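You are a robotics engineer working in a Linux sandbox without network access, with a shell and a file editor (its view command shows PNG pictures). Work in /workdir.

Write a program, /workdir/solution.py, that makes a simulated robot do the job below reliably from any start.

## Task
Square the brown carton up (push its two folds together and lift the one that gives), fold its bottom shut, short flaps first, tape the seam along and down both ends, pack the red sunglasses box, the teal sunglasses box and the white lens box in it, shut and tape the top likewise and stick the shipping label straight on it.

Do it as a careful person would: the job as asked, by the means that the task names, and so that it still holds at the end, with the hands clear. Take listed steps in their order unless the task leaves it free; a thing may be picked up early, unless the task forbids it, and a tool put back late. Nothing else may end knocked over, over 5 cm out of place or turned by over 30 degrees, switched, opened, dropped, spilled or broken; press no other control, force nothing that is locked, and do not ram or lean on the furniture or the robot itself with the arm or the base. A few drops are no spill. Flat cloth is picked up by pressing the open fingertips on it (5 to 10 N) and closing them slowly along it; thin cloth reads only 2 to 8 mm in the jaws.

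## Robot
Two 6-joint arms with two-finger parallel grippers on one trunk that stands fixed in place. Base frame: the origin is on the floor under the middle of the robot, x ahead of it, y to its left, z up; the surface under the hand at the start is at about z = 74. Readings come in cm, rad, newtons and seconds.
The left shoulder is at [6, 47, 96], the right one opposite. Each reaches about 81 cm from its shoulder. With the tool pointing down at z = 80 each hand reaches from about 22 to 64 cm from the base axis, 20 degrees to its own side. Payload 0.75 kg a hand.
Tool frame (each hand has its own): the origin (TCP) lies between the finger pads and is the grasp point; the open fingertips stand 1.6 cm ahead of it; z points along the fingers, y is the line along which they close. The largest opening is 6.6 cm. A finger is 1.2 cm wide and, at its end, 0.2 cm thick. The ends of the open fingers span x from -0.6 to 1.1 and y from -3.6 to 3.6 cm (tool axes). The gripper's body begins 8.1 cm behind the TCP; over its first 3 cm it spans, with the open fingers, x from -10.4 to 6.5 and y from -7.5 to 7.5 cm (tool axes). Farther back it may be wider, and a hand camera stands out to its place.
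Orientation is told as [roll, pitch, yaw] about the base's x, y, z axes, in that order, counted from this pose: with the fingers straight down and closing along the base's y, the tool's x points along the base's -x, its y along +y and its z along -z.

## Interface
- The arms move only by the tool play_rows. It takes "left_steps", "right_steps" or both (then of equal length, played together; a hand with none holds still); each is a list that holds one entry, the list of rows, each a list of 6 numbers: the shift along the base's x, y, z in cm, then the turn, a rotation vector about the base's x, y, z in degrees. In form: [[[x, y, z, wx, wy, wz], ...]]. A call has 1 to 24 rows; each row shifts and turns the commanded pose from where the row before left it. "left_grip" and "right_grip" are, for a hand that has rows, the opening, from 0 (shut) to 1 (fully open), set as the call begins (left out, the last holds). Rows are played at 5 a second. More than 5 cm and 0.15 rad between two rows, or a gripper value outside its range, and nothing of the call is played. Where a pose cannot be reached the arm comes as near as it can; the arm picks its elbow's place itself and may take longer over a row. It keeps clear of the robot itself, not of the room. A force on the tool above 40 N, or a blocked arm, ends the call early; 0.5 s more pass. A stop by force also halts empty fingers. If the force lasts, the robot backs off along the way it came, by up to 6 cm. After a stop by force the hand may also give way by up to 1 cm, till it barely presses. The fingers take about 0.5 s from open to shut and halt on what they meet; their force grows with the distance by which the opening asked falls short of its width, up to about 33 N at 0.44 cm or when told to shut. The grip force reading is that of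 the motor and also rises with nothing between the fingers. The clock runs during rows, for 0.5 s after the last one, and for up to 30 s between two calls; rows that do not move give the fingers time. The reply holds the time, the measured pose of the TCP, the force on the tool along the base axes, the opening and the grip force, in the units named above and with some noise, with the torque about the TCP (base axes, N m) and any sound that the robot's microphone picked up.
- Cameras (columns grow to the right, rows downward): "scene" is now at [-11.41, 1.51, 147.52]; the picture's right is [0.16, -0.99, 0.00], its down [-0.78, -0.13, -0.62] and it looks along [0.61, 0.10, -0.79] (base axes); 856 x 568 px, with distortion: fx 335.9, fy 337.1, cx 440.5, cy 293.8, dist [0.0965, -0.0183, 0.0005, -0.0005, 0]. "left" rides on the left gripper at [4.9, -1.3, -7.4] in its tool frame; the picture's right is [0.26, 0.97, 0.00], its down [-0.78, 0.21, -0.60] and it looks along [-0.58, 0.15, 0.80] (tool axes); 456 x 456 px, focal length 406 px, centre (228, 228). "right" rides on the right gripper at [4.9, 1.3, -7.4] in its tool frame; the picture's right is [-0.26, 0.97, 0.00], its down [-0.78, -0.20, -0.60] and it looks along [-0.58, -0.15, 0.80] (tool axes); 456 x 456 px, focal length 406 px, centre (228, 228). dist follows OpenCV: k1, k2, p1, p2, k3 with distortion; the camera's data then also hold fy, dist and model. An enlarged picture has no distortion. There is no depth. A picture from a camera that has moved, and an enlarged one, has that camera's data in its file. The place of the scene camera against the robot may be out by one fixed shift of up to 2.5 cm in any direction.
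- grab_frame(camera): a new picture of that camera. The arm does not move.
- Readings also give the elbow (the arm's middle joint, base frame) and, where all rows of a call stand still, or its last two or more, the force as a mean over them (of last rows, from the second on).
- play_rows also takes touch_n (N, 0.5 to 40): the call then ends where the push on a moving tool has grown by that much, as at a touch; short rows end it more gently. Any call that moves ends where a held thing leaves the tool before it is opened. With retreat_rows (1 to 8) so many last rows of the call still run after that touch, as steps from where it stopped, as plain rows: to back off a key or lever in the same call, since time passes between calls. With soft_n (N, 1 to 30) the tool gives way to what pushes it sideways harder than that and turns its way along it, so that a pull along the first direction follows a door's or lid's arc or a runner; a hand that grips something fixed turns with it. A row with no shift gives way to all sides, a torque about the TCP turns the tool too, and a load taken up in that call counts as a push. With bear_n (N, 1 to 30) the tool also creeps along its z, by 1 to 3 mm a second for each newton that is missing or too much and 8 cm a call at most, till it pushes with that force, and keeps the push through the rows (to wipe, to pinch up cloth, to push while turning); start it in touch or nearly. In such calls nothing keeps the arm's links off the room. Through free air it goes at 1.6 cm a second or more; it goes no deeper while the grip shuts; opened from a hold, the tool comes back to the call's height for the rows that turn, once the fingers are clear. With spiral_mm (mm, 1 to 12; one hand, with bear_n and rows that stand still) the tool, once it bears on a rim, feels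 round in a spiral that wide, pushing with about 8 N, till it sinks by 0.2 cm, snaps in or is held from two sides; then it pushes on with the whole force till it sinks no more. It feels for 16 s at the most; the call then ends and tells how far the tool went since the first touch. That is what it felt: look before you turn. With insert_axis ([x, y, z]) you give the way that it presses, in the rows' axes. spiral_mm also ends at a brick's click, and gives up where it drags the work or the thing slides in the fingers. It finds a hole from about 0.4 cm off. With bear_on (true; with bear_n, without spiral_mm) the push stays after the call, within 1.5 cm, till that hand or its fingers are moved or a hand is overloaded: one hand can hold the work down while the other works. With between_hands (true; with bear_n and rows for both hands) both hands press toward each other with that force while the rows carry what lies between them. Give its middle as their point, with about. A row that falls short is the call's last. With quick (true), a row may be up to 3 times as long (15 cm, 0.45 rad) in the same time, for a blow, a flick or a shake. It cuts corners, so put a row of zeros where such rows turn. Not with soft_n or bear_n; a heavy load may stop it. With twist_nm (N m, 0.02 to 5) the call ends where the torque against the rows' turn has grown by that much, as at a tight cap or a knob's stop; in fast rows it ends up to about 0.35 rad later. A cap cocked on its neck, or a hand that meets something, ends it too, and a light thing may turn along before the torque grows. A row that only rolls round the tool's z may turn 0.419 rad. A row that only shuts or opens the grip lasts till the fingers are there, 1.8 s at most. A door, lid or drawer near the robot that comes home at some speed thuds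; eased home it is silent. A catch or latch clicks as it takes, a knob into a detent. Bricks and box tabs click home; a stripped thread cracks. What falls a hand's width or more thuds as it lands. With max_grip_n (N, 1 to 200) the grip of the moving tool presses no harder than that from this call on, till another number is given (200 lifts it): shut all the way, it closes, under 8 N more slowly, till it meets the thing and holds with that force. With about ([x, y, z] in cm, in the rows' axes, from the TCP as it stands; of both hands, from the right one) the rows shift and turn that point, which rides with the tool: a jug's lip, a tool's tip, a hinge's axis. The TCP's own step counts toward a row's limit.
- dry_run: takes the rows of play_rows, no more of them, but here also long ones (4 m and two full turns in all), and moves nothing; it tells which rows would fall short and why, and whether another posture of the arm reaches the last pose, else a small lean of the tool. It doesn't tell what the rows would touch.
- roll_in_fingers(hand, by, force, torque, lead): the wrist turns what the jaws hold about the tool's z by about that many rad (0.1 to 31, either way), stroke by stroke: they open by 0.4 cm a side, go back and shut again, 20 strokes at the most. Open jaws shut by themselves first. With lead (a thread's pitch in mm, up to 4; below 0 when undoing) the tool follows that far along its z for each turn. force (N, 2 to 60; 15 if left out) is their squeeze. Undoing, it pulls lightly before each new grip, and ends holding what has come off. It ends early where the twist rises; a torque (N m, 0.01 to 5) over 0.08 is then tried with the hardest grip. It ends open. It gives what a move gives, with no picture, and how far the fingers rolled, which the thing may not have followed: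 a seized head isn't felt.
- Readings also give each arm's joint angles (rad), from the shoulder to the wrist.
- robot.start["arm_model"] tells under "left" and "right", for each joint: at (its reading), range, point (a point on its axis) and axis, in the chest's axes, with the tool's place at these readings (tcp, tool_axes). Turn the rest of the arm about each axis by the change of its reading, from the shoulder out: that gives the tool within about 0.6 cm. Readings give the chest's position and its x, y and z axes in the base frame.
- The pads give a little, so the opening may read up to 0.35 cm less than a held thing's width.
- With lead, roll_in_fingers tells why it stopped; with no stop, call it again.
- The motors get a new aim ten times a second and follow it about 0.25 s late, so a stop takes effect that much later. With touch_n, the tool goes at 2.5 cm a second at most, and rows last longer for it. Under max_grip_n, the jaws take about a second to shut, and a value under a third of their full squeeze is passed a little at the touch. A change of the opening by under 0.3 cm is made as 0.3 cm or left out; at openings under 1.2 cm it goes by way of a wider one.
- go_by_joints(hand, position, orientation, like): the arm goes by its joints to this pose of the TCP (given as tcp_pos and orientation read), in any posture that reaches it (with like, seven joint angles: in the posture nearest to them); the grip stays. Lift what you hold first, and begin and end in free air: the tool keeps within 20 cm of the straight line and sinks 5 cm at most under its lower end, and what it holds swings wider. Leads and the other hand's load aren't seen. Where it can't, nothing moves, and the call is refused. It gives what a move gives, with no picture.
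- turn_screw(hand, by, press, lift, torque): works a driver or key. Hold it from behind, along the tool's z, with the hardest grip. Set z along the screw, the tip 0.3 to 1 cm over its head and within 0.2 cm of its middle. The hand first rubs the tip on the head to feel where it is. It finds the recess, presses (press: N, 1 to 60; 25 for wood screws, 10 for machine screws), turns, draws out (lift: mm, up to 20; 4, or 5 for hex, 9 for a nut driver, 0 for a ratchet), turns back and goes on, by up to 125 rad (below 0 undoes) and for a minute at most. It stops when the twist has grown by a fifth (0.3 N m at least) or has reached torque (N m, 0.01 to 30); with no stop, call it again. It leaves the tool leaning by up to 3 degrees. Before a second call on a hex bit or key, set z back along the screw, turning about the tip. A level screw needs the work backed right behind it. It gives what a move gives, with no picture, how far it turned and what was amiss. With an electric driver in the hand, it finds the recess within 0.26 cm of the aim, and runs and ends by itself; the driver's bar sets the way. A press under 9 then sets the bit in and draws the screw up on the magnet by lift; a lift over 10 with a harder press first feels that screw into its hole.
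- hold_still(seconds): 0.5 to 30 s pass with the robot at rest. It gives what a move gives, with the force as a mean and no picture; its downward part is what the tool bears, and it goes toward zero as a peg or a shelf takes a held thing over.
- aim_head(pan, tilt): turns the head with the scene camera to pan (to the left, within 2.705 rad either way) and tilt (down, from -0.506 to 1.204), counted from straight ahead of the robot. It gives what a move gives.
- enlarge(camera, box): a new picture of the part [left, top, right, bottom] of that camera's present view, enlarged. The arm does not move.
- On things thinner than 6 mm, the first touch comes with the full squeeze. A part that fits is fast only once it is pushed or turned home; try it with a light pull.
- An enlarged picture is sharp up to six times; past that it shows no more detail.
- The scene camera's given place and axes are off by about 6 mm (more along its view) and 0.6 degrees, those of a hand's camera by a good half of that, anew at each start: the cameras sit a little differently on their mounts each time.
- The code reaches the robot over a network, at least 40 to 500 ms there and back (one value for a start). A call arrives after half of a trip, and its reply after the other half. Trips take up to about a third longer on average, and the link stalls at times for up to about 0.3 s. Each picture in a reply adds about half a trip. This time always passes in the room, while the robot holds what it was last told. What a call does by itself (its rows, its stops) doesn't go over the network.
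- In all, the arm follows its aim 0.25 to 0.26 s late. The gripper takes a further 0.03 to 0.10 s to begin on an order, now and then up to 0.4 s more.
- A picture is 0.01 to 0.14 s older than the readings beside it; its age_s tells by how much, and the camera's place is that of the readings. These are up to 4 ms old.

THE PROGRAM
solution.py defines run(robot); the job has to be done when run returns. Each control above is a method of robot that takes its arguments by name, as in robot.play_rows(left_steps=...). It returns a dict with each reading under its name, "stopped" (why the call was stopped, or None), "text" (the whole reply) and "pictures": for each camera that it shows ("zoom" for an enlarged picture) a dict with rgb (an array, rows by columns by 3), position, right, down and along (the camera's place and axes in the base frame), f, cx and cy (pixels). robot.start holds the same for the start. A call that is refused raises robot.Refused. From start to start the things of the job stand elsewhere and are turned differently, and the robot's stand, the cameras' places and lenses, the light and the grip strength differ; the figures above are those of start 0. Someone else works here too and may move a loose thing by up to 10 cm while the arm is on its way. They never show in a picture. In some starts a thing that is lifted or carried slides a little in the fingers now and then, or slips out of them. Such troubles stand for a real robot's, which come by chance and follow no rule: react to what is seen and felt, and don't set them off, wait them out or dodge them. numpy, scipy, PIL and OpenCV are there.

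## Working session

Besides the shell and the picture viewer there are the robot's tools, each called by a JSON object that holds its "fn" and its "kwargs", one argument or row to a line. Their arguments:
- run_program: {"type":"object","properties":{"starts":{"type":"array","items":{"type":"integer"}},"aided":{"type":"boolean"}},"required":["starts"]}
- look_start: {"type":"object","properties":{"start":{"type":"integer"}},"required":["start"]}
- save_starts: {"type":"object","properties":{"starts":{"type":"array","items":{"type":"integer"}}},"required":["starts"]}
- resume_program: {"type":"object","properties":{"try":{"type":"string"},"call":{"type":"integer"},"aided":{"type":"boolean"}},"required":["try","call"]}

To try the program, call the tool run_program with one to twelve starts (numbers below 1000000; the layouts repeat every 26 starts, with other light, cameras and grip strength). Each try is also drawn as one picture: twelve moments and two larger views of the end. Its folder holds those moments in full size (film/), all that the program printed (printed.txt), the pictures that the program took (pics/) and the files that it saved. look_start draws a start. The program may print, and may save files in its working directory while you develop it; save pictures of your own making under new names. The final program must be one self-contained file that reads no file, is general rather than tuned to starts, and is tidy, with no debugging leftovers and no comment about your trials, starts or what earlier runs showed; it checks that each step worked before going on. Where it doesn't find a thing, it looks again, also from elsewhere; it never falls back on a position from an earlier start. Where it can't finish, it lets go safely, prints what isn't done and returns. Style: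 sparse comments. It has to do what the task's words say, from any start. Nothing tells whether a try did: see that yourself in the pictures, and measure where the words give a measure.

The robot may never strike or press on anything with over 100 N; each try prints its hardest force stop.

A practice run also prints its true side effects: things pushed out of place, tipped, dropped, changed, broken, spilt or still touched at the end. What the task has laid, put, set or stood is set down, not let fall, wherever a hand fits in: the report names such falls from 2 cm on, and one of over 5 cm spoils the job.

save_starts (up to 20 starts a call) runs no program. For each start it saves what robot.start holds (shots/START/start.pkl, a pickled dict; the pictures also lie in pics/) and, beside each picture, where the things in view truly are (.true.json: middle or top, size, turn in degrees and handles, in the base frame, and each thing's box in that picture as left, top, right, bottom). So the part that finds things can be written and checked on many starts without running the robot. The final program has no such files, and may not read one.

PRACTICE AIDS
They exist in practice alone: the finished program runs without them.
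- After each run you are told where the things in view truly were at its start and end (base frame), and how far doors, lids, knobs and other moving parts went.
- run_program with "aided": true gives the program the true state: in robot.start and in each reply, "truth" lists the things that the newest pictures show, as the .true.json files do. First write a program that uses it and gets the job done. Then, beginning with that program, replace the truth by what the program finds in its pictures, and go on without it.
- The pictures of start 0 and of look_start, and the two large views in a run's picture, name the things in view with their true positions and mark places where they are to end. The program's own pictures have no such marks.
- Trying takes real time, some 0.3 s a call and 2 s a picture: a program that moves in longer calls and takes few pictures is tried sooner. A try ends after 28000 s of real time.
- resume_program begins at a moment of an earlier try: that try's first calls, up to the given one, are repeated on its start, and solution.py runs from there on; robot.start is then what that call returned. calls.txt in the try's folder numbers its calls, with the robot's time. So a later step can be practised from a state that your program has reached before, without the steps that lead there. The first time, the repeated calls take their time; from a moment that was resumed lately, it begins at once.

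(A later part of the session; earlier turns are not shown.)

```bash
cd /workdir && cat src/20_things.py src/40_eye.py
```

```text
# ---------------------------------------------------------------- the things

BOXES = {"red": (16, 5.4, 4.2), "teal": (16, 5.4, 4.2), "white": (7, 5, 4)}
LANES = {"red": 1, "teal": -1, "white": 0}
FLAPS = [("short", -1), ("short", 1), ("long", -1), ("long", 1)]
PLACE, SEAM = vec(38.5, -15.8, 0), 142.0
FLAT = (41.4, 27.2, 1.3)
ON_FLAPS, ON_BOTTOM = TABLE + 13.6, TABLE + 5.46


class Item:
    """A thing that lies on the table."""

    def __init__(self, p, yaw, size):
        self.centre, self.yaw, self.size = level(p, TABLE + size[2] / 2), yaw, vec(*size)
        self.axes = turn(EZ, yaw)

    def at(self, *local):
        return self.centre + self.axes @ local

    def block(self, room=0.0):
        return block(self.centre, self.axes, self.size + vec(2 * room, 2 * room, 0))

    def blocks(self):
        return gun_blocks(self.centre, self.axes) if self.size[0] == GUN[0] else [self.block()]

    def grasps(self, skew=False):
        """Ways to take a box by its long sides: (cost, pose in its own axes). Skew ones reach farther, but hold it less exactly."""
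        skews = list(product((0, -10, 10, -20, 20), (0, -12, 12))) if skew else [(0, 0)]
        return [(abs(lean) / 50 + abs(aside) / 12 + abs(twist) / 15, tip(-0.2 * EZ, turn(EZ, twist) @ turn(EX, aside) @ leaning(flip, lean)))
                for flip in (0, 180) for lean in range(-50, 51, 10) for aside, twist in skews]

    def held(self, grasp, lift=0.0):
        return self.at(*grasp[0]) + lift * EZ, self.axes @ grasp[1]

    def balls(self, grasp):
        """The box as balls in the axes of the hand that holds it."""
        along = np.linspace(-1, 1, 5)[:, None] * EX * (self.size[0] / 2 - 2.4)
        return np.c_[(along - grasp[0]) @ grasp[1], np.full(5, 3.0)]

    def outline(self, room=0.0):
        x, y = self.size[:2] / 2 + room
        edge = [(t * x, k * y, 0) for t in np.linspace(-1, 1, 9) for k in (-1, 0, 1)]
        return self.centre + np.array(edge) @ self.axes.T


class Carton:
    """The tube of four walls: a runs along the long ones, b along the short ones and up to the flaps in work.

    It is based when the other end is taped shut."""
    LONG, WIDE, WALL, FLAP, BOARD = 12.0, 8.5, 5.1, 8.5, 0.36

    def __init__(self, middle, a, up=EZ, corner=90.0, flaps=None, based=False):
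        self.middle, self.a, self.up, self.corner, self.lies = middle, a, up, corner, up[2] < 0.5
        self.based = based if self.lies else middle[2] == ON_BOTTOM
        self.b, self.yaw = turn(up, corner) @ a, azimuth(a)
        self.flaps = flaps or dict.fromkeys(FLAPS, 0.0)

    @classmethod
    def lying(cls, foot, yaw, corner, based=False):
        """On a long wall, whose middle is at foot, with open flaps toward the robot."""
        a = heading(yaw)
        return cls(level(foot, TABLE + cls.BOARD) + cls.WIDE * (cos(corner) * a + sin(corner) * EZ), a, heading(yaw - 90), corner, None, based)

    @property
    def foot(self):
        return level(self.middle - self.WIDE * self.b, TABLE)

    @property
    def sealed(self):
        return all(angle == 90 for angle in self.flaps.values())

    @property
    def axes(self):
        return np.column_stack([self.a, np.cross(self.up, self.a), self.up])

    @property
    def top(self):
        return self.middle + (self.WALL + self.BOARD) * self.up

    def hinge(self, kind, k):
        """The middle of a flap's crease, the way into the carton from there and half the crease."""
        if kind == "short":
            centre = self.middle + k * self.LONG * self.a + (self.WALL - self.BOARD) * self.up
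            return centre, k * np.cross(self.up, self.b), self.WIDE * self.b
        return self.middle + k * self.WIDE * self.b + self.WALL * self.up, -k * np.cross(self.up, self.a), self.LONG * self.a

    def on_flap(self, kind, k, angle, out, along=0.0):
        """A point on the outer face of a flap that is folded in by this angle."""
        H, u, half = self.hinge(kind, k)
        s, c = sin(angle), cos(angle)
        return H + along * unit(half) + out * (s * u + c * self.up) + self.BOARD * (s * self.up - c * u)

    def flap(self, kind, k, angle):
        H, u, half = self.hinge(kind, k)
        d = sin(angle) * u + cos(angle) * self.up
        axes = np.column_stack([unit(half), d, np.cross(unit(half), d)])
        return block(H + d * self.FLAP / 2, axes, (2 * norm(half), self.FLAP, 0.7))

    def walls(self):
        found = []
        for flap in FLAPS:
            H, u, half = self.hinge(*flap)
            height = 2 * self.WALL + self.FLAP
            found.append(block(H - self.up * height / 2, np.column_stack([unit(half), self.up, u]), (2 * norm(half), height, 0.7)))
        return found

    def blocks(self, *without):
        return self.walls() + [self.flap(*flap, angle) for flap, angle in self.flaps.items() if flap not in without]


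GUN, GUN_HANDLE = (30.7, 12.5, 5.8), (12.2, 2.3, 3.2)
GUN_PARTS = [((-9.2, -1.7, 0), (12.4, 2.4, 3.4)), ((3.8, 1.0, 0), (10.6, 10.6, 5.8)), ((10, -3.6, 0), (10.8, 5.4, 5.8))]
GUN_BALLS = np.array([(x, -1.7, 0, 1.8) for x in (-14, -10)] + [(3.8 + 2.6 * cos(t), 1 + 2.6 * sin(t), 0, 3.2) for t in range(0, 360, 60)]
                     + [(x, y, z, 1.6) for x, y in ((7, -4.5), (10.5, -3.5), (13.8, -4.6)) for z in (-1.5, 1.5)])
ROLLER, ROLLER_RADIUS = vec(14.2, -5.1, 0), 1.3

# The gun's head sinks in the fingers until its handle rests against the hand.
GUN_GRIP, GUN_TAKEN, GUN_HELD = vec(-4.2, -1.7, -0.5), leaning(0, 37, 180), leaning(0, 49, 180)
GUN_HOLD = vec(-0.8, -0.3, -2, 0)


def gun_blocks(centre, axes):
    return [block(centre + axes @ at, axes, size) for at, size in GUN_PARTS]


def gun_in_hand(holds):
    """The gun's middle and axes in the tool's. A hold gives its slip along and across the handle, its swing, and how far it pries the jaws."""
    along, across, swing, pry = np.transpose(holds)
    axes = GUN_HELD.T @ Rotation.from_rotvec(np.radians(np.stack([-0.72 * pry, swing, pry], -1))).as_matrix()
    return -np.einsum("...ij,...j->...i", axes, GUN_GRIP + np.stack([along, 0.15 + 0.02 * pry, across], -1)), axes


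class Stroke:
    """Leads the gun's roller along a seam by sight: x runs along the seam from its middle, y across it and z up.

    The rise is the gun's angle to the table. On the top it stands right over its roller; at the ends it gives in the jaws like a spring."""
    END = Carton.LONG + Carton.BOARD + ROLLER_RADIUS
    FAR, TOP, NEAR, DOWN = 100, 80, 30, -5.8

    def __init__(self, eye, carton):
        self.eye, self.rig = eye, eye.rig
        self.hold, self.aim = GUN_HOLD, vec(-self.END - 3, 0, 5, self.FAR)
        self.follow(carton)

    def follow(self, carton):
        way = carton.a * np.sign(carton.a @ heading(SEAM))
        self.origin, self.axes = carton.top, np.column_stack([way, np.cross(EZ, way), EZ])

    def place(self, x, y, z):
        return self.origin + self.axes @ (x, y, z)

    def pose(self, x, y, z, rise, pry=0.0):
        middle, axes = gun_in_hand([*self.hold[:3], pry])
        R = self.axes @ np.array([[-cos(rise), -sin(rise), 0], [0, 0, 1], [-sin(rise), cos(rise), 0]]) @ axes.T
        return self.place(x, y, z) - R @ (middle + axes @ ROLLER), R

    def path(self):
        e = self.END
        return [self.pose(*self.aim), self.pose(-e, 0, self.DOWN, self.FAR), *(self.pose(x, 0, 1, self.TOP) for x in (-e, -3, 4, e)),
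                *(self.pose(e + 1, 0, z, self.NEAR) for z in (1, self.DOWN))]

    @property
    def at(self):
        (p, R), (middle, axes) = self.rig.pose("right"), gun_in_hand(self.hold)
        return (p + R @ (middle + axes @ ROLLER) - self.origin) @ self.axes

    def look(self):
        self.hold = self.eye.gun_held(self.hold)

    def step(self, dx, dz, rise=None):
        """Shifts the roller and steers it back onto the seam."""
        x, y, z, last = self.aim
        self.aim = vec(x + dx, np.clip(y - np.clip(0.6 * self.at[1], -0.6, 0.6), -2, 2), z + dz, rise or last)
        pose = self.pose(*self.aim, self.hold[3])
        if postures("right", *pose)[1] < -1:
            raise NoWay("the seam runs out of reach")
        self.rig.move({"right": pose}, speed=3.5, turning=12)
        if rise:
            self.look()

    def go(self, x, z, rise=None):
        for gain in (1, 0.8, 0.7, 0.7):
            self.step(gain * (x - self.at[0]), gain * (z - self.at[2]), rise)
            if norm((self.at - (x, 0, z)) / (1, 1, 1.4)) < 0.6:
                return

    def along(self, x):
        """Rolls on the top with a part of the arm's weight."""
        self.step(x - self.at[0], self.at[2] + 0.5 - self.aim[2], self.TOP)
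        if self.at[2] < -1.5:
            raise Trouble("the roller has left the top")

    def wall(self, way, *heights):
        """Leans on the end wall that lies this way until the jaws begin to give, and rolls to each height in turn, or until it tops the wall."""
        rig, free = self.rig, self.rig.gap("right")
        for _ in range(14):
            if rig.gap("right") < free + 0.09 and abs(self.at[0]) > self.END - 2.2:
                self.step(0.5 * way, 0)
        x = self.at[0]
        for z in heights:
            up = np.sign(z - self.at[2])
            for _ in range(12):
                if up * (z - self.at[2]) > 0.2 and (self.at[2] < 1.2 or rig.gap("right") > free + 0.03):
                    self.step(0.5 * (x - self.at[0]), up * np.clip(0.7 * abs(z - self.at[2]), 0.6, 1.5))


LABEL, LABEL_HEIGHT, FEEDER = (11.4, 7.6, 0), TABLE + 7.5, (14.4, 12, 7.6)


def blobs(mask, least):
    """The pixels (column, row) of each patch, the largest first."""
    count, labels, stats, _ = cv2.connectedComponentsWithStats(mask.astype(np.uint8))
    order = sorted(range(1, count), key=lambda i: -stats[i, 4])
    return [np.argwhere(labels == i)[:, ::-1] for i in order[:6] if stats[i, 4] >= least]


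def opened(mask, pixels):
    return cv2.morphologyEx(mask.astype(np.uint8), cv2.MORPH_OPEN, np.ones((int(pixels) | 1,) * 2, np.uint8)) > 0


def filled(pixels):
    """The middle of a patch's hull."""
    m = cv2.moments(cv2.convexHull(pixels.astype(np.int32)))
    return vec(m["m10"], m["m01"]) / max(m["m00"], 1)


class Eye:
    def __init__(self, rig):
        self.rig, self.correction, self.frame = rig, np.zeros(6), None
        self.sightings, self.touches = [], {}

    # ------------------------------------------------------------ pictures

    def scene(self):
        self.frame = self.rig.robot.grab_frame(camera="scene")["pictures"]["scene"]
        return View(self.frame, self.correction)

    def zoom(self, p, radius, scale=0.5):
        whole = View(self.frame, self.correction)
        half = np.minimum(radius * whole.pixels_per_cm(p) * vec(1.4, 1), whole.size / 2)
        middle = np.clip(whole.project(p), half, whole.size - half)
        box = [int(c) for c in np.r_[middle - half, middle + half]]
        return View(self.rig.robot.enlarge(camera="scene", box=box)["pictures"]["zoom"], self.correction, scale)

    def closer(self, view, p, radius):
        return self.zoom(p, radius) if view.whole else view

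    def hand(self, side, scale=0.7):
        picture = self.rig.robot.grab_frame(camera=side)["pictures"][side]
        (p, R), (q, S) = self.rig.reading(side), self.rig.pose(side)
        at = vec(*picture["position"])
        return View(picture, np.r_[q + S @ R.T @ (at - p) - at, rotvec(S @ R.T)], scale)

    def arms(self, view):
        balls = np.vstack([self.rig.balls(side, tips=True) for side in SIDES])
        if view.origin[0] > 0:
            return ndimage.binary_dilation(view.colour("black") > 0.7, iterations=3)
        near = ndimage.binary_dilation(view.cover(balls + [0, 0, 0, 1.5]) & (view.colour("black") > 0.5), iterations=3)
        return view.cover(balls - [0, 0, 0, 1]) | near

    # ------------------------------------------------------------ the scene camera's place

    def fingertips(self, side):
        """Notes where the foremost corner of the shut fingertips is seen, if it stands out."""
        rig = self.rig
        p, R = rig.tip(side), rig.pose(side)[1]
        view = self.zoom(p - R[:, 2], 7)
        cm, at = view.pixels_per_cm(p), view.project(p)
        way = unit(at - view.project(p - R[:, 2]))
        corner = vec(0.55 * np.sign((view.project(p + R[:, 0]) - at) @ way), 0, 1.6)
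        for patch in blobs(opened(view.colour("black") > 0.5, 3), 4 * cm * cm):
            patch = patch[(np.abs((patch - at) @ (way[1], -way[0])) < 3.5 * cm) & ((patch - at) @ way > -5 * cm)]
            if len(patch) > cm * cm:
                along, across = patch @ way, patch @ (way[1], -way[0])
                end = patch[along > along.max() - 0.15 * cm].mean(0) + 0.14 * cm * way
                widths = [np.ptp(across[along > along.max() - d * cm]) / cm for d in (0.5, 1.5)]
                if widths[0] < 1.2 and 0.9 < widths[1] < 2.6 and norm(end - at) < 4.5 * cm:
                    self.sightings.append((side, rig.angles(side, rig.reading(side)), corner, end, view))
                    return

    def calibrate(self, *touching):
        """Finds the joints' offsets and the scene camera's true place from the sightings, and from fingertips on the table."""
        self.touches.update({side: self.rig.angles(side, self.rig.reading(side)) for side in touching})

        def misses(x):
            found, offsets = [x / np.r_[[1.5] * 3, [0.4] * 3, [1.3] * 12]], dict(zip(SIDES, (x[6:12], x[12:])))
            for side, q, corner, pixel, view in self.sightings:
                p, R = reached(side, q + offsets[side])
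                seen = view.project((p + R @ corner - view.origin - x[:3]) @ spin(x[3:6]) + view.origin)
                found.append((seen - pixel) / view.pixels_per_cm(p) / 0.15)
            for side, q in self.touches.items():
                p, R = reached(side, q + offsets[side])
                found.append([(p[2] + 1.6 * R[2, 2] - 0.55 * abs(R[2, 0]) - TABLE) / 0.2])
            return np.concatenate(found)

        x = least_squares(misses, np.zeros(18), loss="soft_l1", f_scale=1.5).x
        self.correction, self.rig.offsets = x[:6], dict(zip(SIDES, (x[6:12], x[12:])))
        note("calibrated", x, len(self.sightings), np.median(np.abs(0.15 * misses(x)[18:])).round(2), 0.2 * misses(x)[-2:])

    # ------------------------------------------------------------ the table and what lies on it

    def table(self):
        """The table's near and left edge; the stand may hide the near one, so that is reckoned from the far one."""
        view = self.scene()
        xs, ys = np.arange(32, 106, 0.25), np.arange(-92, 58, 0.25)
        rows, columns, _ = view.index(np.stack(np.meshgrid(xs, ys, [TABLE], indexing="ij"), -1)[:, :, 0])
        log = np.log(blur(view.rgb, 0.7)[rows, columns] + 4)
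        yellow = log[..., 1] - log[..., 2]

        def end(lines, places, least):
            step = np.median(np.clip(lines[:, :-4] - lines[:, 4:], -0.1, 0.1), axis=0) * (places[2:-2] > least)
            return places[2 + int(np.argmax(ndimage.gaussian_filter1d(step, 2)))]

        self.edge = end((yellow + 0.3 * log[..., 1])[xs < 84], ys, 22)
        self.near = end(yellow.T[(ys > self.edge - 26) & (ys < self.edge - 2)], xs, 80) - TABLE_DEPTH
        return self.near, self.edge

    def spots(self, view, likeness, z, size, avoid=(), within=None):
        """The places over the table, at this height, where a patch of about this size stands out most."""
        xs, ys = np.arange(self.near - 8, self.near + 48, 0.5), np.arange(self.edge - 124, self.edge + 4, 0.5)
        places = np.stack(np.meshgrid(xs, ys, [z], indexing="ij"), -1)[:, :, 0]
        seen = view.at(likeness, places).astype(np.float32)
        for box in avoid:
            seen *= distance(places, box) > 0
        if within:
            seen *= distance(places, within) < 0
        peaks = blur(seen, 0.7 * size) - 0.7 * blur(seen, 2.2 * size)
        tops = np.argwhere((peaks == ndimage.maximum_filter(peaks, int(2 * size))) & (peaks > max(0.08, 0.4 * peaks.max())))
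        return [places[i, j] for i, j in sorted(tops, key=lambda t: -peaks[tuple(t)])[:8]]

    def sheet(self, view, p, yaw):
        view = self.closer(view, p, 11)
        match = Match(view, p, "white", 0.25, self.arms(view) & (view.origin[0] < 0))
        q, score, share = match.search(lambda q: box_panels(q, LABEL, p[2]), (p[0], p[1], yaw), (1.5, 1.5, 25), 1200)
        label = Item(q, q[2], LABEL)
        label.centre[2] = p[2]
        note("sheet", q, score, share)
        return label if share > 0.55 and score > 20 else None

    def label_on_feeder(self, view):
        dark, front = blur(view.colour("black"), 1), np.array([(-3.5, y, -z) for y in (-2, 0, 2) for z in (4, 5, 6)])
        spots = [p for p in self.spots(view, view.colour("white"), LABEL_HEIGHT, 8) if view.at(dark, p + front).mean() > 0.25]
        return next(filter(None, (self.sheet(view, p, 0) for p in spots)), None)

    def label_on(self, K):
        view = self.scene()
        spots = self.spots(view, view.colour("white"), K.top[2], 8, within=block(K.top, K.axes, (26, 19, 2)))
        return self.sheet(view, spots[0], K.yaw) if spots else None

    def hub(self, view):
        """The red hub of the tape roll of the lying gun."""
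        cm, found = view.pixels_per_cm(vec(48, -50, 80)), []
        red = blobs(opened(view.colour("red") > 0.5, 3), 8 * cm * cm)
        for ring in blobs(view.colour("orange") > 0.5, 8 * cm * cm):
            hull = cv2.convexHull(ring.astype(np.int32))
            found += [view.on_plane(filled(p), TABLE + GUN[2]) for p in red if cv2.pointPolygonTest(hull, tuple(filled(p)), False) > 0]
        return found[0] if found else None

    def gun(self, view):
        hub = self.hub(view)
        if hub is None:
            return None
        view = self.closer(view, hub - 5 * EX, 15)
        hub = self.hub(view) if self.hub(view) is not None else hub
        for patch in blobs(view.colour("red") > 0.5, 12 * view.pixels_per_cm(hub) ** 2):
            handle = view.on_plane(patch.mean(0), TABLE + 3)
            if 9 < norm(level(hub - handle, 0)) < 17:
                match = Match(view, handle, "red", 0.4, self.arms(view))
                q = match.search(lambda q: box_panels(q, GUN_HANDLE, TABLE + 1.3), (*handle[:2], azimuth(hub - handle)), (1, 1, 12), 600)[0]
                yaw = azimuth(hub - level(q, 0)) - azimuth(vec(*GUN_PARTS[1][0]) - GUN_PARTS[0][0])
                note("gun", q, hub, yaw)
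                if abs(wrap(q[2] - yaw)) < 12:
                    return Item(hub - turn(EZ, q[2]) @ GUN_PARTS[1][0], q[2], GUN)
        return None

    def gun_held(self, hold):
        """How the gun sits in the right hand."""
        p, R = self.rig.pose("right")

        def shape(holds):
            middles, axes = gun_in_hand(holds)
            return p + middles @ R.T, R @ axes

        middle, axes = shape(hold)
        view = self.zoom(middle + axes @ (7, -1, 0), 14)
        match = GunMatch(view, middle, "red", 2, np.zeros(view.rgb.shape[:2], bool))
        seen, _, share = match.search(shape, hold, (0.8, 0.5, 5, 6))
        note("held", seen, share)
        return seen if share > 0.4 and np.abs(seen[2:]).max() < 25 else hold

    @staticmethod
    def fit_box(match, name, guess, spread, size):
        q, score, share = match.search(lambda q: box_panels(q, size, TABLE, name != "white"), guess, spread, 600)
        return score * (1.06 if tuple(size) == BOXES[name] else 1), share, Item(q, q[2], size)

    def boxes(self, view, names, avoid, K):
        """The boxes on the table, on whichever face they lie."""
        found = {}
        before = self.shape(K)(self.row(K)[None])[0] if K.corner > 14 else ()
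        match = Match(view, vec(45, 10, TABLE), "red", 0.4, self.arms(view), before)
        for name in names:
            x, y, z = BOXES[name]
            likeness = view.colour(name)
            match.colour = 0.4 * (2 * likeness - 1)
            fits = [self.fit_box(match, name, (p[0], p[1], 0), (x / 10, x / 10, 60), BOXES[name]) for p in self.spots(view, likeness, TABLE + 3.5, (x + y) / 2.5, avoid)]
            for _, _, item in sorted(fits, key=lambda f: -f[0])[:2]:
                close = self.closer(view, item.centre, x / 2 + 5)
                fine = Match(close, item.centre, name, 0.4, self.arms(close), before)
                fits = [self.fit_box(fine, name, (*item.centre[:2], item.yaw), (0.6, 0.6, 8), size) for size in [(x, y, z), (x, z, y)] + [(y, z, x), (z, y, x)] * (x < 10)]
                score, share, item = max(fits, key=lambda f: f[0])
                note("box", name, [(round(f[0]), round(f[1], 2)) for f in fits])
                if share > 0.5 and score > 1.5 * x:
                    found[name] = item
                    break
        return found

    def inside(self, view, K):
        """The boxes that are to be seen in the open carton."""
        grid = K.middle + np.array(list(product(np.arange(-11, 11.1, 0.5), np.arange(-7.5, 7.6, 0.5), [-0.8]))) @ K.axes.T
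        areas = {name: 0.25 * view.at(opened(view.colour(name) > 0.5, view.pixels_per_cm(K.middle) * 0.6), grid).sum() for name in BOXES}
        note("inside", areas)
        return {name for name, area in areas.items() if area > 5}

    # ------------------------------------------------------------ the carton

    @staticmethod
    def shape(K):
        return lambda q: carton_panels(q, None if K.lies else K.middle[2], K.based)

    @staticmethod
    def row(K):
        return vec(*(K.foot if K.lies else K.middle)[:2], K.yaw, K.corner, *K.flaps.values())

    def fit_carton(self, match, K, far=1.0):
        fixed, free = K.sealed or K.lies and not K.based, not K.based and min(K.flaps.values()) < 60
        spread = (4 * far, 4 * far, 12 * far, 9 * far * free) + (12 * (not fixed),) * 4
        q, score, share = match.search(self.shape(K), self.row(K), spread, int(2500 * far))
        if K.lies:
            seen, share = Carton.lying(q, wrap(q[2]), max(q[3], 2), K.based), share / np.interp(q[3], [6, 14], [0.62, 1])
        else:
            seen = Carton(level(q, K.middle[2]), heading(q[2]), EZ, q[3], dict(zip(FLAPS, q[4:])))
        return score, share, seen

    def carton(self, K, others=()):
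        """The carton near where it is expected; else anywhere, and also as it may be after a mishap if that fits much better."""
        view = self.zoom(K.middle, 27)
        score, share, seen = self.fit_carton(Match(view, K.middle, "brown", 0.08, self.arms(view)), K)
        note("carton", round(score), round(share, 2))
        if share < (0.48 if K.sealed else 0.62) or norm(seen.middle - K.middle) > 8:
            view = self.zoom(vec(42, -10, TABLE + 6), 38, 0.7)
            match = Match(view, K.middle, "brown", 0.08, self.arms(view))
            fits = [self.fit_carton(match, other, 2.5) for other in (seen, *others)]
            note("wide", [(round(f[0]), round(f[1], 2)) for f in fits])
            score, share, seen = max(fits, key=lambda f: f[0] * (1.25 if f is fits[0] else 1))
        if share < 0.4:
            raise Trouble("the carton isn't to be seen")
        return seen

    def moved(self, shape, row, p, radius, colour, weight, least=1.3):
        """The new row of a shape that is clearly seen somewhere else than where it was, else None."""
        view, fixed = self.zoom(p, radius), [0] * (len(row) - 3)
        match = Match(view, p, colour, weight, self.arms(view))
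        q, score, _ = match.search(shape, row, [4, 4, 10] + fixed, 1500)
        here = match.search(shape, row, [0.2, 0.2, 0.5] + fixed, 30)[1]
        note("moved?", colour, (q - row)[:3], round(score), round(here))
        return tuple(q) if norm((q - row)[:3] / (1, 1, 4)) > least and score > here + 0.3 * least * radius else None

    def carton_moved(self, K, least=1.3):
        return self.moved(self.shape(K), self.row(K), K.middle, 27, "brown", 0.08, least)

    def box_moved(self, name, item):
        return self.moved(lambda q: box_panels(q, item.size, TABLE, name != "white"), vec(*item.centre[:2], item.yaw), item.centre, 16, name, 0.4)

    def tape_on(self, view, points, across):
        """Whether each of the points has tape on it."""
        orange = view.colour("orange")
        return np.mean([view.at(orange, np.array(points) + d * across) for d in np.linspace(-1.2, 1.2, 5)], axis=0) > 0.4
```

```bash
cd /workdir && cat src/30_sight.py; cat tmp/o1.py; cat tmp/off.py; cat tmp/f1.py
```

```text
# ---------------------------------------------------------------- finding shapes in pictures

def ramp(x, low, high):
    return np.clip((x - low) / (high - low), 0, 1)


def blur(image, pixels):
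    return cv2.GaussianBlur(image, (0, 0), pixels)


def percentile(values, mask, share):
    return np.percentile(values[mask] if mask.any() else values, share)


class View:
    """A picture with its camera, whose place is corrected by a shift and a small turn."""

    def __init__(self, picture, correction=np.zeros(6), scale=1.0):
        self.rgb = cv2.resize(picture["rgb"], None, fx=scale, fy=scale, interpolation=cv2.INTER_AREA).astype(np.float32)
        self.origin = vec(*picture["position"]) + correction[:3]
        self.axes = spin(correction[3:]) @ np.column_stack([picture[k] for k in ("right", "down", "along")])
        self.f = scale * vec(picture["f"], picture.get("fy", picture["f"]))
        self.centre = scale * (vec(picture["cx"], picture["cy"]) + 0.5) - 0.5
        self.bulge = picture.get("dist", (0, 0))[:2]
        self.size, self.whole = vec(*self.rgb.shape[1::-1]), "dist" in picture

    def stretch(self, xy):
        q = np.minimum((xy ** 2).sum(-1, keepdims=True), 3)
        return 1 + q * (self.bulge[0] + q * self.bulge[1])

    def project(self, points):
        d = (points - self.origin) @ self.axes
        xy = d[..., :2] / np.maximum(d[..., 2:], 1)
        return (xy * self.stretch(xy) if self.bulge[0] else xy) * self.f + self.centre

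    def on_plane(self, pixels, z):
        xy = bent = (np.asarray(pixels, float) - self.centre) / self.f
        for _ in range(6):
            xy = bent / self.stretch(xy)
        way = np.concatenate([xy, np.ones_like(xy[..., :1])], -1) @ self.axes.T
        return self.origin + way * (z - self.origin[2]) / np.minimum(way[..., 2:], -1e-3)

    def pixels_per_cm(self, p):
        return self.f[0] / max(1.0, (p - self.origin) @ self.axes[:, 2])

    def index(self, points):
        """Rows and columns of points, and whether they are in the picture."""
        uv = np.rint(self.project(points))
        near = np.clip(uv, 0, self.size - 1).astype(np.int32)
        return near[..., 1], near[..., 0], (near == uv).all(-1)

    def at(self, image, points):
        rows, columns, inside = self.index(points)
        return image[rows, columns] * inside

    def cover(self, balls):
        mask = np.zeros(self.rgb.shape[:2], np.uint8)
        for *p, r in balls:
            if (p - self.origin) @ self.axes[:, 2] > 8:
                cv2.circle(mask, tuple(int(c) for c in self.project(vec(*p))), int((r + 0.7) * self.pixels_per_cm(vec(*p))), 1, -1)
        return mask > 0

    def colour(self, name):
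        """How much each pixel looks like the named colour, from 0 to 1. The table's wood sets the scale."""
        r, g, b = np.log(blur(self.rgb, 0.7) + 4).transpose(2, 0, 1)
        x, y = r - g, g - b
        wooden = ramp(x, -0.05, 0.03) * ramp(x, 0.55, 0.45) * ramp(y, 0.12, 0.2) * ramp(y, 0.75, 0.6)
        light = g - percentile(g, wooden > 0.9, 80)
        table = (wooden > 0.9) & (r < np.log(252)) & (light > -0.4)
        if name == "brown":
            hue = blur(x / np.maximum(x + y, 0.1), 1.5)
            return wooden * np.maximum(ramp(hue - percentile(hue, table, 25), 0.005, 0.04), ramp(light, -0.3, -0.9))
        if name == "white":
            return ramp(x + y - percentile(x + y, table, 60), -0.33, -0.42) * ramp(x, -0.25, -0.12) * ramp(light, -0.3, -0.05)
        return {"red": ramp(x - np.maximum(y, 0), 0.25, 0.45), "teal": ramp(x, -0.1, -0.3) * ramp(y, -0.3, -0.2),
                "orange": ramp(y, 0.62, 0.85) * ramp(x - y, 0.1, -0.1),
                "black": ramp(light, -0.5, -0.9) * ramp(np.abs(x) + np.abs(y), 0.75, 0.55)}[name]

    def edges(self, length):
        """For twelve directions, how sharp an edge of this length runs through each pixel."""
        log = np.log(self.rgb + 12)
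        layers = blur(np.dstack([log.mean(2), 0.7 * (log[..., 0] - log[..., 2])]), 0.9)
        gx, gy = (cv2.Sobel(layers, cv2.CV_32F, k, 1 - k, scale=1 / 8) for k in (1, 0))
        n = int(length / 2) + 1
        v, u = np.mgrid[-n:n + 1, -n:n + 1]
        steep = []
        for t in range(0, 180, 15):
            line = np.exp(-((u * cos(t) + v * sin(t)) / (0.7 * n)) ** 2 - ((v * cos(t) - u * sin(t)) / 0.7) ** 2)
            across = (gy * cos(t) - gx * sin(t)).astype(np.float32)
            steep.append(np.abs(cv2.filter2D(across, -1, line / line.sum())).max(2))
        most = np.max(steep, 0) + 1e-6
        return [ramp(g - blur(g, 4), 0.002, 0.016) * ramp(g / most, 0.55, 0.85) for g in steep]


def headings(deg):
    return np.stack([cos(deg), sin(deg), 0 * deg], -1)


def carton_panels(q, height, based):
    """The carton as rectangles (middle and two half sides) for rows q of x, y, yaw, corner and four flap angles.

    It lies on a long wall if height is None. A rectangle's four edges and its colour get weights; shared edges count once."""
    a, corner, K = headings(q[:, 2]), q[:, 3:4], Carton
    up = headings(q[:, 2] - 90) if height is None else np.tile(EZ, (len(q), 1))
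    b = cos(corner) * a + sin(corner) * np.cross(up, a)
    middle = np.c_[q[:, :2], np.full(len(q), height or TABLE + K.BOARD)] + (height is None) * K.WIDE * b
    panels, weights = [], []
    for i, (kind, k) in enumerate(FLAPS):
        short = kind == "short"
        u = k * np.cross(up, b) if short else -k * np.cross(up, a)
        wall, half = middle + k * (K.LONG * a if short else K.WIDE * b) - 0.2 * u, (K.WIDE * b if short else K.LONG * a)
        high, t = K.WALL - short * K.BOARD, q[:, 4 + i:5 + i]
        d = sin(t) * u + cos(t) * up
        panels += [(wall, half, high * up), (wall + (high + 0.2 * sin(t)) * up + K.FLAP / 2 * d, half, K.FLAP / 2 * d)]
        weights += [(short, short, 0.7, 0.7, 1), (0.7, 0.7, 0, 1.3, 1)]
        if not based:
            panels.append((wall - (high + K.FLAP / 2) * up, half, K.FLAP / 2 * up))
            weights.append((short, short, 1, 0, 1))
    if based:
        panels.append((middle - (K.WALL + 0.2) * up, K.LONG * a, K.WIDE * b))
        weights.append((0, 0, 0, 0, 1))
    return np.transpose(panels, (2, 0, 1, 3)), np.array(weights, float)


def box_panels(q, size, floor, sides=1):
    """A box or, with no height, a sheet, for rows q of x, y and yaw."""
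    middle = np.c_[q[:, :2], np.full(len(q), floor + size[2] / 2)]
    x, y, z = headings(q[:, 2]) * size[0] / 2, headings(q[:, 2] + 90) * size[1] / 2, np.tile(EZ * size[2] / 2, (len(q), 1))
    panels = [(middle + z, x, y)] + [(middle + k * out, along, z) for out, along in ((x, y), (y, x)) for k in (-1, 1) if size[2]]
    weights = [(1, 1, 1, 1, 1)] + [(0.5, 0.5, 0.7, 0, sides)] * (len(panels) - 1)
    return np.transpose(panels, (2, 0, 1, 3)), np.array(weights, float)


class Match:
    """Fits shapes made of rectangles to the edges and the colour in a view."""
    ALONG = np.linspace(-0.84, 0.84, 6)
    SPOTS = np.vstack([np.c_[np.full(6, k), t] for t in [ALONG] for k in (-1, 1)] + [np.c_[t, np.full(6, k)] for t in [ALONG] for k in (-1, 1)]
                      + [list(product((-0.7, 0, 0.7), repeat=2))])

    def __init__(self, view, near, colour, weight, hidden, before=()):
        middle, _, half = STAND[0]
        self.view, self.cm = view, view.pixels_per_cm(near)
        self.before = np.reshape([(middle + half * EZ, half * EX, half * EY), *before], (1, -1, 3, 3))
        self.open = ~hidden
        self.colour = weight * (2 * view.colour(colour) - 1)
        sharp = view.edges(1.4 * self.cm)
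        self.levels = []
        for reach in (1.0, 0.45, 0.14):
            disc = cv2.getStructuringElement(cv2.MORPH_ELLIPSE, (2 * int(0.7 * reach * self.cm) + 1,) * 2)
            self.levels.append(np.array([blur(cv2.dilate(e, disc), 0.6 * reach * self.cm) for e in sharp]))

    def score(self, shape, q, level):
        """For each row of q: the length of edge that is found, less what is missing, plus the area in the right colour; and the share found."""
        panels, weights = shape(q)
        view, n = self.view, len(q)
        points = panels[:, :, None, 0] + self.SPOTS @ panels[:, :, 1:]
        frames = np.concatenate([panels, np.repeat(self.before, n, 0)], 1) - [view.origin, 0 * EZ, 0 * EZ]
        duals = np.linalg.inv(frames + 1e-4 * np.eye(3)).transpose(0, 2, 3, 1).reshape(n, 3, -1)
        depth, u, v = np.split((points.reshape(n, -1, 3) - view.origin).astype(np.float32) @ duals.astype(np.float32), 3, axis=2)
        behind = ((depth > 1.009) & (np.maximum(np.abs(u), np.abs(v)) < depth)).any(2).reshape(points.shape[:3])
        rows, columns, inside = view.index(points)
        seen = inside & ~behind & self.open[rows, columns]
        sides = (view.project(panels[:, :, :1] + panels[:, :, 1:]) - view.project(panels[:, :, :1] - panels[:, :, 1:])) / self.cm
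        area = np.abs(sides[..., 0, 0] * sides[..., 1, 1] - sides[..., 0, 1] * sides[..., 1, 0])
        sides = sides[:, :, [1, 1, 0, 0]]
        lengths = np.linalg.norm(sides, axis=3)
        lengths *= weights[:, :4] * (0.5 + 0.5 * ramp(area / (lengths.max(2) + 1e-6), 0, 0.9))[..., None]
        bins = np.rint(np.arctan2(sides[..., 1], sides[..., 0]) * 12 / np.pi).astype(int) % 12
        share = np.repeat(lengths / 6, 6, 2) * seen[..., :24]
        found = (self.levels[level][np.repeat(bins, 6, 2), rows[..., :24], columns[..., :24]] * share).sum((1, 2))
        coloured = ((self.colour[rows[..., 24:], columns[..., 24:]] * seen[..., 24:]).mean(2) * area) @ weights[:, 4]
        return found - 0.25 * share.sum((1, 2)) + coloured, found / (share.sum((1, 2)) + 1)

    def search(self, shape, guess, spread, samples=2500):
        """The best row near the guess, its score and the share of its edges that was found. Flaps don't shut by themselves."""
        dice, guess, spread = np.random.default_rng(0), vec(*guess), vec(*spread)
        n, step = len(guess), vec(1, 1, 4, 5, 8, 8, 8, 8)[:len(guess)] * (spread > 0)

        def rate(q, level):
            doubt = np.log1p((((q - guess) / (spread + 1e-9)) ** 2)).sum(1) + np.maximum(q - guess - 12, 0)[:, 4:].sum(1)
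            return np.concatenate([self.score(shape, q[i:i + 150], level)[0] for i in range(0, len(q), 150)]) - 1.5 * doubt

        def improve(q, level, size, count):
            trials = q[:, None] + size * step * dice.normal(size=(len(q), count, n)) * (dice.random((len(q), count, n)) < 0.5)
            trials[:, 0] = q
            return trials[np.arange(len(q)), rate(trials.reshape(-1, n), level).reshape(len(q), -1).argmax(1)]

        def sweep(q, level):
            for i in np.flatnonzero(spread[4:]) + 4:
                trials = np.repeat(q[:, None], 27, 1)
                trials[:, 1:, i] = np.arange(-20, 106, 5)
                q = trials[np.arange(len(q)), rate(trials.reshape(-1, n), level).reshape(len(q), -1).argmax(1)]
            return q

        def best(q, level, count):
            kept = []
            for row in q[np.argsort(-rate(q, level))[:200]]:
                if len(kept) < count and all((np.abs(row - k) > 1.2 * step + 1e-6).any() for k in kept):
                    kept.append(row)
            return np.array(kept)

        q = guess + dice.uniform(-1, 1, (samples, n)) * spread * (np.arange(n) < 4) * np.linspace(0.3, 3, samples)[:, None] ** [1, 1, 0.6, 0.6, 0, 0, 0, 0][:n]
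        q = best(q, 0, 8)
        for level, size, count in ((0, 1.2, 8), (0, 0.8, 5), (1, 0.5, 3), (1, 0.35, 2), (2, 0.2, 1), (2, 0.12, 1)):
            for _ in range(3):
                q = improve(q, level, size, 30)
            q = best(sweep(q, level) if size in (1.2, 0.5) else q, level, count)
        score, share = self.score(shape, q, 2)
        return q[0], score[0], share[0]


def ring(x, y, z, radius, count):
    return [(vec(x, y, z) + radius * heading(t), 3.14 * radius / count * heading(t + 90)) for t in np.linspace(0, 360, count, False)]


class GunMatch(Match):
    """Fits the rims of the roll, its hub and the roller, and the edge of the tape between them. A shape gives the gun's middle and axes."""
    PIECES = np.array(ring(3.8, 1, -2.4, 5.35, 32) + ring(3.8, 1, 2.4, 5.35, 32) + ring(3.8, 1, 2.4, 3.75, 24) + 2 * ring(14.2, -5.1, 2.5, 1.3, 12)
                      + [(p, vec(0.4, -0.8, 0)) for p in np.linspace((9.2, 2.1, 2.4), (12.8, -5.2, 2.4), 8)])
    HUB = np.array(ring(3.8, 1, 2.4, 2.6, 12))[:, 0]

    def score(self, shape, q, level):
        middles, axes = shape(q)
        points, ways = np.einsum("nij,pkj->knpi", axes, self.PIECES)
        points += middles[:, None]
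        rows, columns, seen = self.view.index(points)
        seen[:, :32] &= (np.cross(ways[:, :32], axes[:, None, :, 2]) * (self.view.origin - points[:, :32])).sum(2) > 0
        d = self.view.project(points + ways) - self.view.project(points - ways)
        share = np.linalg.norm(self.PIECES[:, 1], axis=1) * 2 * (seen & self.open[rows, columns])
        found = (self.levels[level][np.rint(np.arctan2(d[..., 1], d[..., 0]) * 12 / np.pi).astype(int) % 12, rows, columns] * share).sum(1)
        rows, columns, _ = self.view.index(middles[:, None] + self.HUB @ axes.transpose(0, 2, 1))
        return 2 * (found - 0.25 * share.sum(1)) + self.colour[rows, columns].sum(1), found / (share.sum(1) + 20)
exec(open('/workdir/tmp/off.py').read())
import re
for run in ('096_start2','096_start3','095_start3','096_start4','096_start5','095_start5','096_start6','096_start7'):
    L=open('runs/%s/notes.txt'%run).read().split('MARK ')
    seg=[s for s in L if s.startswith('stand')][0]; n=int(seg.split()[1])
    j=from_mark(run,n); v=np.array(re.search(r'LOOK \d+ lies \[([^\]]*)',seg).group(1).split(),float); j.carton=K=Carton.lying(v,v[2],2)
    got=[]; P=j.plan
    def plan(*a,**k): got.append(P(*a,**k)); raise Planned()
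    j.plan=plan
    try: j.open_up(0.33)
    except Planned: pass
    R=got[0][1][1]; c=np.array([(x,y,0) for x in (-.55,.55) for y in (-.125,.125)])@R.T; c[:,2]-=c[:,2].min(); lead=c[np.argmax(c@K.a)]
    print(run,v[:3],'slope %.2f lead h %.2f'%(slope(R,K.a),lead[2]),'z',(R[:,2]@np.c_[K.a,K.up,EZ]).round(2),'x',(R[:,0]@np.c_[K.a,K.up,EZ]).round(2),' '.join(re.sub(r'\[.*','',l.strip()).replace('push','P').replace('lift','L') for l in seg.split('\n') if 'push' in l or 'lift' in l))
import sys, glob, pickle, json, time, types
exec("".join(open(f).read() for f in sorted(glob.glob('/workdir/src/[1-8]*.py'))))
np.set_printoptions(suppress=True,precision=1,linewidth=200,legacy="1.25")
sys.path.insert(0,'/workdir/tmp'); from fake import Fake
N=[]
def note(*a): N.append(a)
def mark(*a): pass
class Planned(Exception): pass
Eye.show=lambda *a,**k:None
def job(near=22,edge=40,k=1):
    j=Job(Fake(types.SimpleNamespace(**globals()),k)); j.near,j.edge=near,edge
    def stop(*a,**k): raise Planned()
    j.approach=stop; return j
def room(f,*a):
    N.clear()
    try: f(*a)
    except Planned: pass
    except NoWay: return N[-1][1] if N and N[-1][0]=='pair' else -9
    return N[-1][1] if N[-1][0]=='pair' else N[-1][2]
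def back(o):
    if isinstance(o, tuple) and len(o) == 3 and isinstance(o[0], str) and o[0] == "obj":
        x = object.__new__(globals()[o[1]]); x.__dict__.update(o[2]); return x
    return {k: back(v) for k, v in o.items()} if isinstance(o, dict) else type(o)(map(back, o)) if type(o) in (tuple, list) else o
def from_mark(run,n):
    keep=pickle.load(open(glob.glob('/workdir/runs/%s*/mark_%d.pkl'%(run,n))[0],'rb')); j=job(); j.__dict__.update(back(keep['job'])); j.eye.__dict__.update(back(keep['eye'])); return j
def put(j,side,q):
    f=j.rig.robot; f.put(side,*reached(side,vec(*q)),vec(*q)); j.rig.state=f.st; j.rig.order[side]=j.rig.reading(side)
exec(open('/workdir/tmp/off.py').read())
j=from_mark('095_start3',207); K=j.carton; g=j.flat_spot(); print(j.near,j.edge,K.middle,K.yaw,g.centre,g.yaw,j.items['gun'].centre,j.items['feeder'].centre)
for dx,dy,tw in ((0,0,0),(2,0,0),(4,0,0),(4,2,5),(2,4,10),(4,6,10)):
    goal=Item(K.middle+(dx,dy,0),K.yaw+tw,FLAT); print(dx,dy,tw,[round(distance(goal.outline(),b).min(),1) for b in j.around('carton',*BOXES)],goal.at(4,-11.4,0),norm(level(goal.at(-20.5,-2.5,0)-SHOULDER['left'],0)))
```

View /workdir/tmp/m.png

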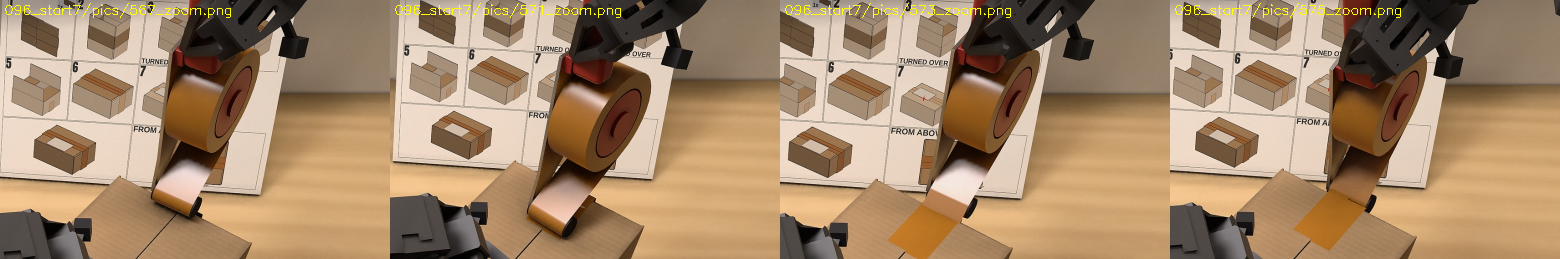

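```bash
cd /workdir && for s in 4 6 7; do echo == $s; grep -E "held|MARK tape|TROUBLE" runs/096_start$s/notes.txt | sed 's/held //; s/  */ /g' | awk '{ if ($0 ~ /\]/) {n=split($0,a,"]"); printf "%s]%.2f;", a[1], a[2]} else printf "\n%s\n", $0}' | cut -c1-1500; done; cat tmp/ed.py; cat nt.sh lg.sh
```

```text
== 4

 TROUBLE 99 stopped in row 12 (left hand): the thing left the tool; the commanded pose is now the measured one

 TROUBLE 254 stopped in row 5 (left hand): the force on the tool passed its limit at 42 N (the readings are from after the stop); the commanded pose is now the measured one

 MARK tape 462 t=942
 [-0.32 -0.81 -8.47 -4.75]0.75; [-0.18 -0.85 -4.37 -5.57]0.68; [-0.04 -0.89 -4.85 -6.25]0.72; [ 0.3 -0.86 -1.11 5.9 ]0.37; [-0.03 -0.92 -4.17 -6.13]0.66; [-0.1 -0.75 -4.93 -6.36]0.66; [-0.26 -0.87 -4.67 -5.07]0.64; [-0.06 -0.91 -4.62 -6.07]0.67; [ 0.9 -1.29 -4.69 -4.96]0.56; [ 0.94 -1.15 -11.79 5.99]0.54; [-0.42 -1.42 -9.67 12.01]0.42; [ -0.36 -0.75 -10.34 -6.31]0.74; [-0.17 -1.48 -7.16 -7.01]0.51; [ 0.35 -1.48 -6.46 -5.76]0.53; [ 0.06 -1.49 -5.9 -4.65]0.55; [-0.36 -0.74 -8.06 -4.91]0.64; [-0.22 -0.74 -8.13 -4.81]0.59; [-0.79 -0.96 -6.72 -4.21]0.54; [-0.84 -0.51 -7.56 -3.87]0.73; [-1.01 -0.31 -8.37 -4.5 ]0.76; [-1.11 -0.35 -8.01 -3.86]0.76;
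 TROUBLE 587 stopped in row 24 (right hand): the thing left the tool; the commanded pose is now the measured one

 MARK tape 592 t=1145

 TROUBLE 596 the carton isn't to be seen

 MARK tape 607 t=1179
== 6

 MARK tape 408 t=855
 [-0.63 -0.69 0.91 3.33]0.73; [-0.73 -0.56 0.42 2.23]0.75; [-0.68 -0.71 1.04 1.92]0.75; [-0.93 -0.63 0.66 2.55]0.77; [-1.04 -0.6 0.49 2.92]0.75; [-1.09 -0.5 0.55 3.28]0.73; [-1.21 -0.44 -0.12 3.27]0.72; [-0.87 -0.52 0.2 2.48]0.76; [-0.91 -0.5 -0.21 2.04]0.74; [-0.96 -0.5 0.53 2.69]0.74; [-0.98 -0.45 0.07 2.64]0.74; [-0.37 -0.52 -0.57 1.02]0.72; [-1.29 -0.54 1.26 3.61]0.69; [-0.31 -0.52 -0.43 1.52]0.65; [-0.22 -0.85 0.91 1.29]0.66; [-0.35 -0.61 0.11 1.51]0.67; [-0.83 -0.64 1.17 3.17]0.73; [-0.9 -0.6 1.16 3.05]0.73; [-0.92 -0.47 0.59 2.68]0.75; [-0.95 -0.47 0.52 2.79]0.75; [-1.07 -0.35 0.25 2.29]0.75;
 MARK tape 535 t=1056
 [-0.85 -0.54 0.91 5.35]0.66; [-0.83 -0.33 -0.25 2.44]0.73; [-0.97 -0.55 0.97 3.14]0.77; [-0.83 -0.52 0.36 2.7 ]0.77; [-0.83 -0.56 0.44 2.63]0.77; [-0.64 -0.66 -0.01 2.04]0.76; [-0.14 -0.6 1.3 10.24]0.35; [ 0.01 -0.44 -0.65 9.33]0.40; [-1.25 -0.56 1.23 3.66]0.69; [-0.91 -0.51 0.34 2.36]0.76; [-1.09 -0.43 0.51 2.93]0.75; [-0.94 -0.44 0.4 2.69]0.74; [-0.96 -0.8 2.3 3.55]0.61; [-1.03 -0.35 0.19 2.59]0.72; [-1.03 -0.27 0.31 2.41]0.69; [-1.66 -0.32 0.95 3.12]0.65; [-1.32 -0.36 0.52 2.9 ]0.66; [-1.33 -0.03 -0.38 1.76]0.75; [-1.37 -0.06 0.03 1.67]0.75; [-1.33 -0.08 0.1 2.07]0.75; [-1.38 -0.13 0.11 1.73]0.75; [-1.18 -0.18 -0.18 1.95]0.77; [-1.32 -0.12 0.16 1.77]0.76; [-1.22 -0.14 0.05 2.11]0.76;
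 MARK tape 671 t=1276

 TROUBLE 689 the carton has been moved

 TROUBLE 702 the carton has been moved

 TROUBLE 715 the carton has been moved
== 7

 MARK tape 465 t=1069
 [-0.59 -0.41 0.12 -2.46]0.73; [-0.42 -0.59 0.18 -2.88]0.73; [ 0.03 -0.72 3.52 7.85]0.43; [-0.7 -0.7 0.27 -1.63]0.74; [ 0.53 -1.09 1.55 0.96]0.45; [ 1.82 -1.17 1.17 3.36]0.43;
 TROUBLE 525 stopped in row 10 (right hand): the arm was blocked; the commanded pose is now the measured one

 MARK tape 543 t=1221
 [-0.73 -0.49 1.37 -0.05]0.68; [-0.52 -0.55 0.86 -1.27]0.71; [-0.02 -0.52 3.89 9. ]0.44; [-0.74 -0.55 1.33 -0.51]0.76; [ 0.74 -0.75 2.9 5.15]0.38; [-0.84 -0.43 1.18 0.03]0.70; [-0.76 -0.55 1.16 -0.26]0.69; [-1.23 -0.64 2.43 1.56]0.57;
 TROUBLE 604 the roller has left the top

 MARK tape 620 t=1369

 MARK tape 647 t=1407
 [-0.58 -0.62 -1.47 -3.02]0.72; [-0.26 -0.85 -0.67 -2.6 ]0.66; [-0.44 -0.82 -0.73 -1.68]0.65; [ 0.9 -1.24 0.57 0.5 ]0.48;
 TROUBLE 697 the roller has left the top
import re
def sub(f,a,b,n=1):
    p='/workdir/'+(f if '/' in f else __import__('glob').glob('/workdir/src/%s*'%f)[0][9:]); s=open(p).read()
    assert s.count(a)>=1,(f,a[:60]); assert n==0 or s.count(a)==n,(f,s.count(a),a[:60])
    open(p,'w').write(s.replace(a,b))
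def fn(f,name,new):
    """replace a method or function by name"""
    p='/workdir/'+(f if '/' in f else __import__('glob').glob('/workdir/src/%s*'%f)[0][9:]); L=open(p).read().split('\n')
    want=len(new.lstrip('\n'))-len(new.lstrip('\n').lstrip(' ')) if new.strip() else 4
    i=[k for k,l in enumerate(L) if re.match(r' {%d}def %s\('%(want,name),l)]; assert len(i)==1,(name,i); i=i[0]
    j=i+1
    while j<len(L) and (not L[j].strip() or len(L[j])-len(L[j].lstrip())>want): j+=1
    k=j
    while not L[k-1].strip(): k-=1
    L[i:(k if new.strip() else j)]=new.strip('\n').split('\n') if new.strip() else []
    open(p,'w').write('\n'.join(L))
#!/bin/bash
# nt.sh run [from-call]
cd /workdir; for d in $(ls -d runs/$1*); do echo "== $d"; awk -v n=${2:-0} '/MARK/{on=($3>=n)} on||n==0' $d/notes.txt | grep -v -E "^ *(gun|sheet|box |calibrated|\[|show|moved|carton [0-9]|wide|reach|set down)" | sed 's/  */ /g; s/\[ /[/g; s/\. / /g; s/\.\]/]/g; s/ \]/]/g' | cut -c1-${W:-170} | awk '/MARK/{m=$3; next} {print (m?"@" m:"") $0; m=""}'; done
#!/bin/bash
# lg.sh from to [run]   (call numbers)
cd /workdir; d=${3:+$(ls -d runs/$3*|tail -1)}; d=${d:-$(ls -d runs/*|tail -1)}
awk -v a=$1 -v b=$2 '/^[0-9]/{n=$1} n>=a&&n<=b' $d/log.txt | sed 's/  */ /g; s/\[ /[/g; s/\. / /g; s/\.\]/]/g; s/ \]/]/g; s/play_ //; s/STOP stopped in row \([0-9]*\) ([a-z]* hand): the force on the tool changed.*/TOUCH/; s/; the commanded pose.*//' | tr -d "'" | cut -c1-${W:-150}
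```

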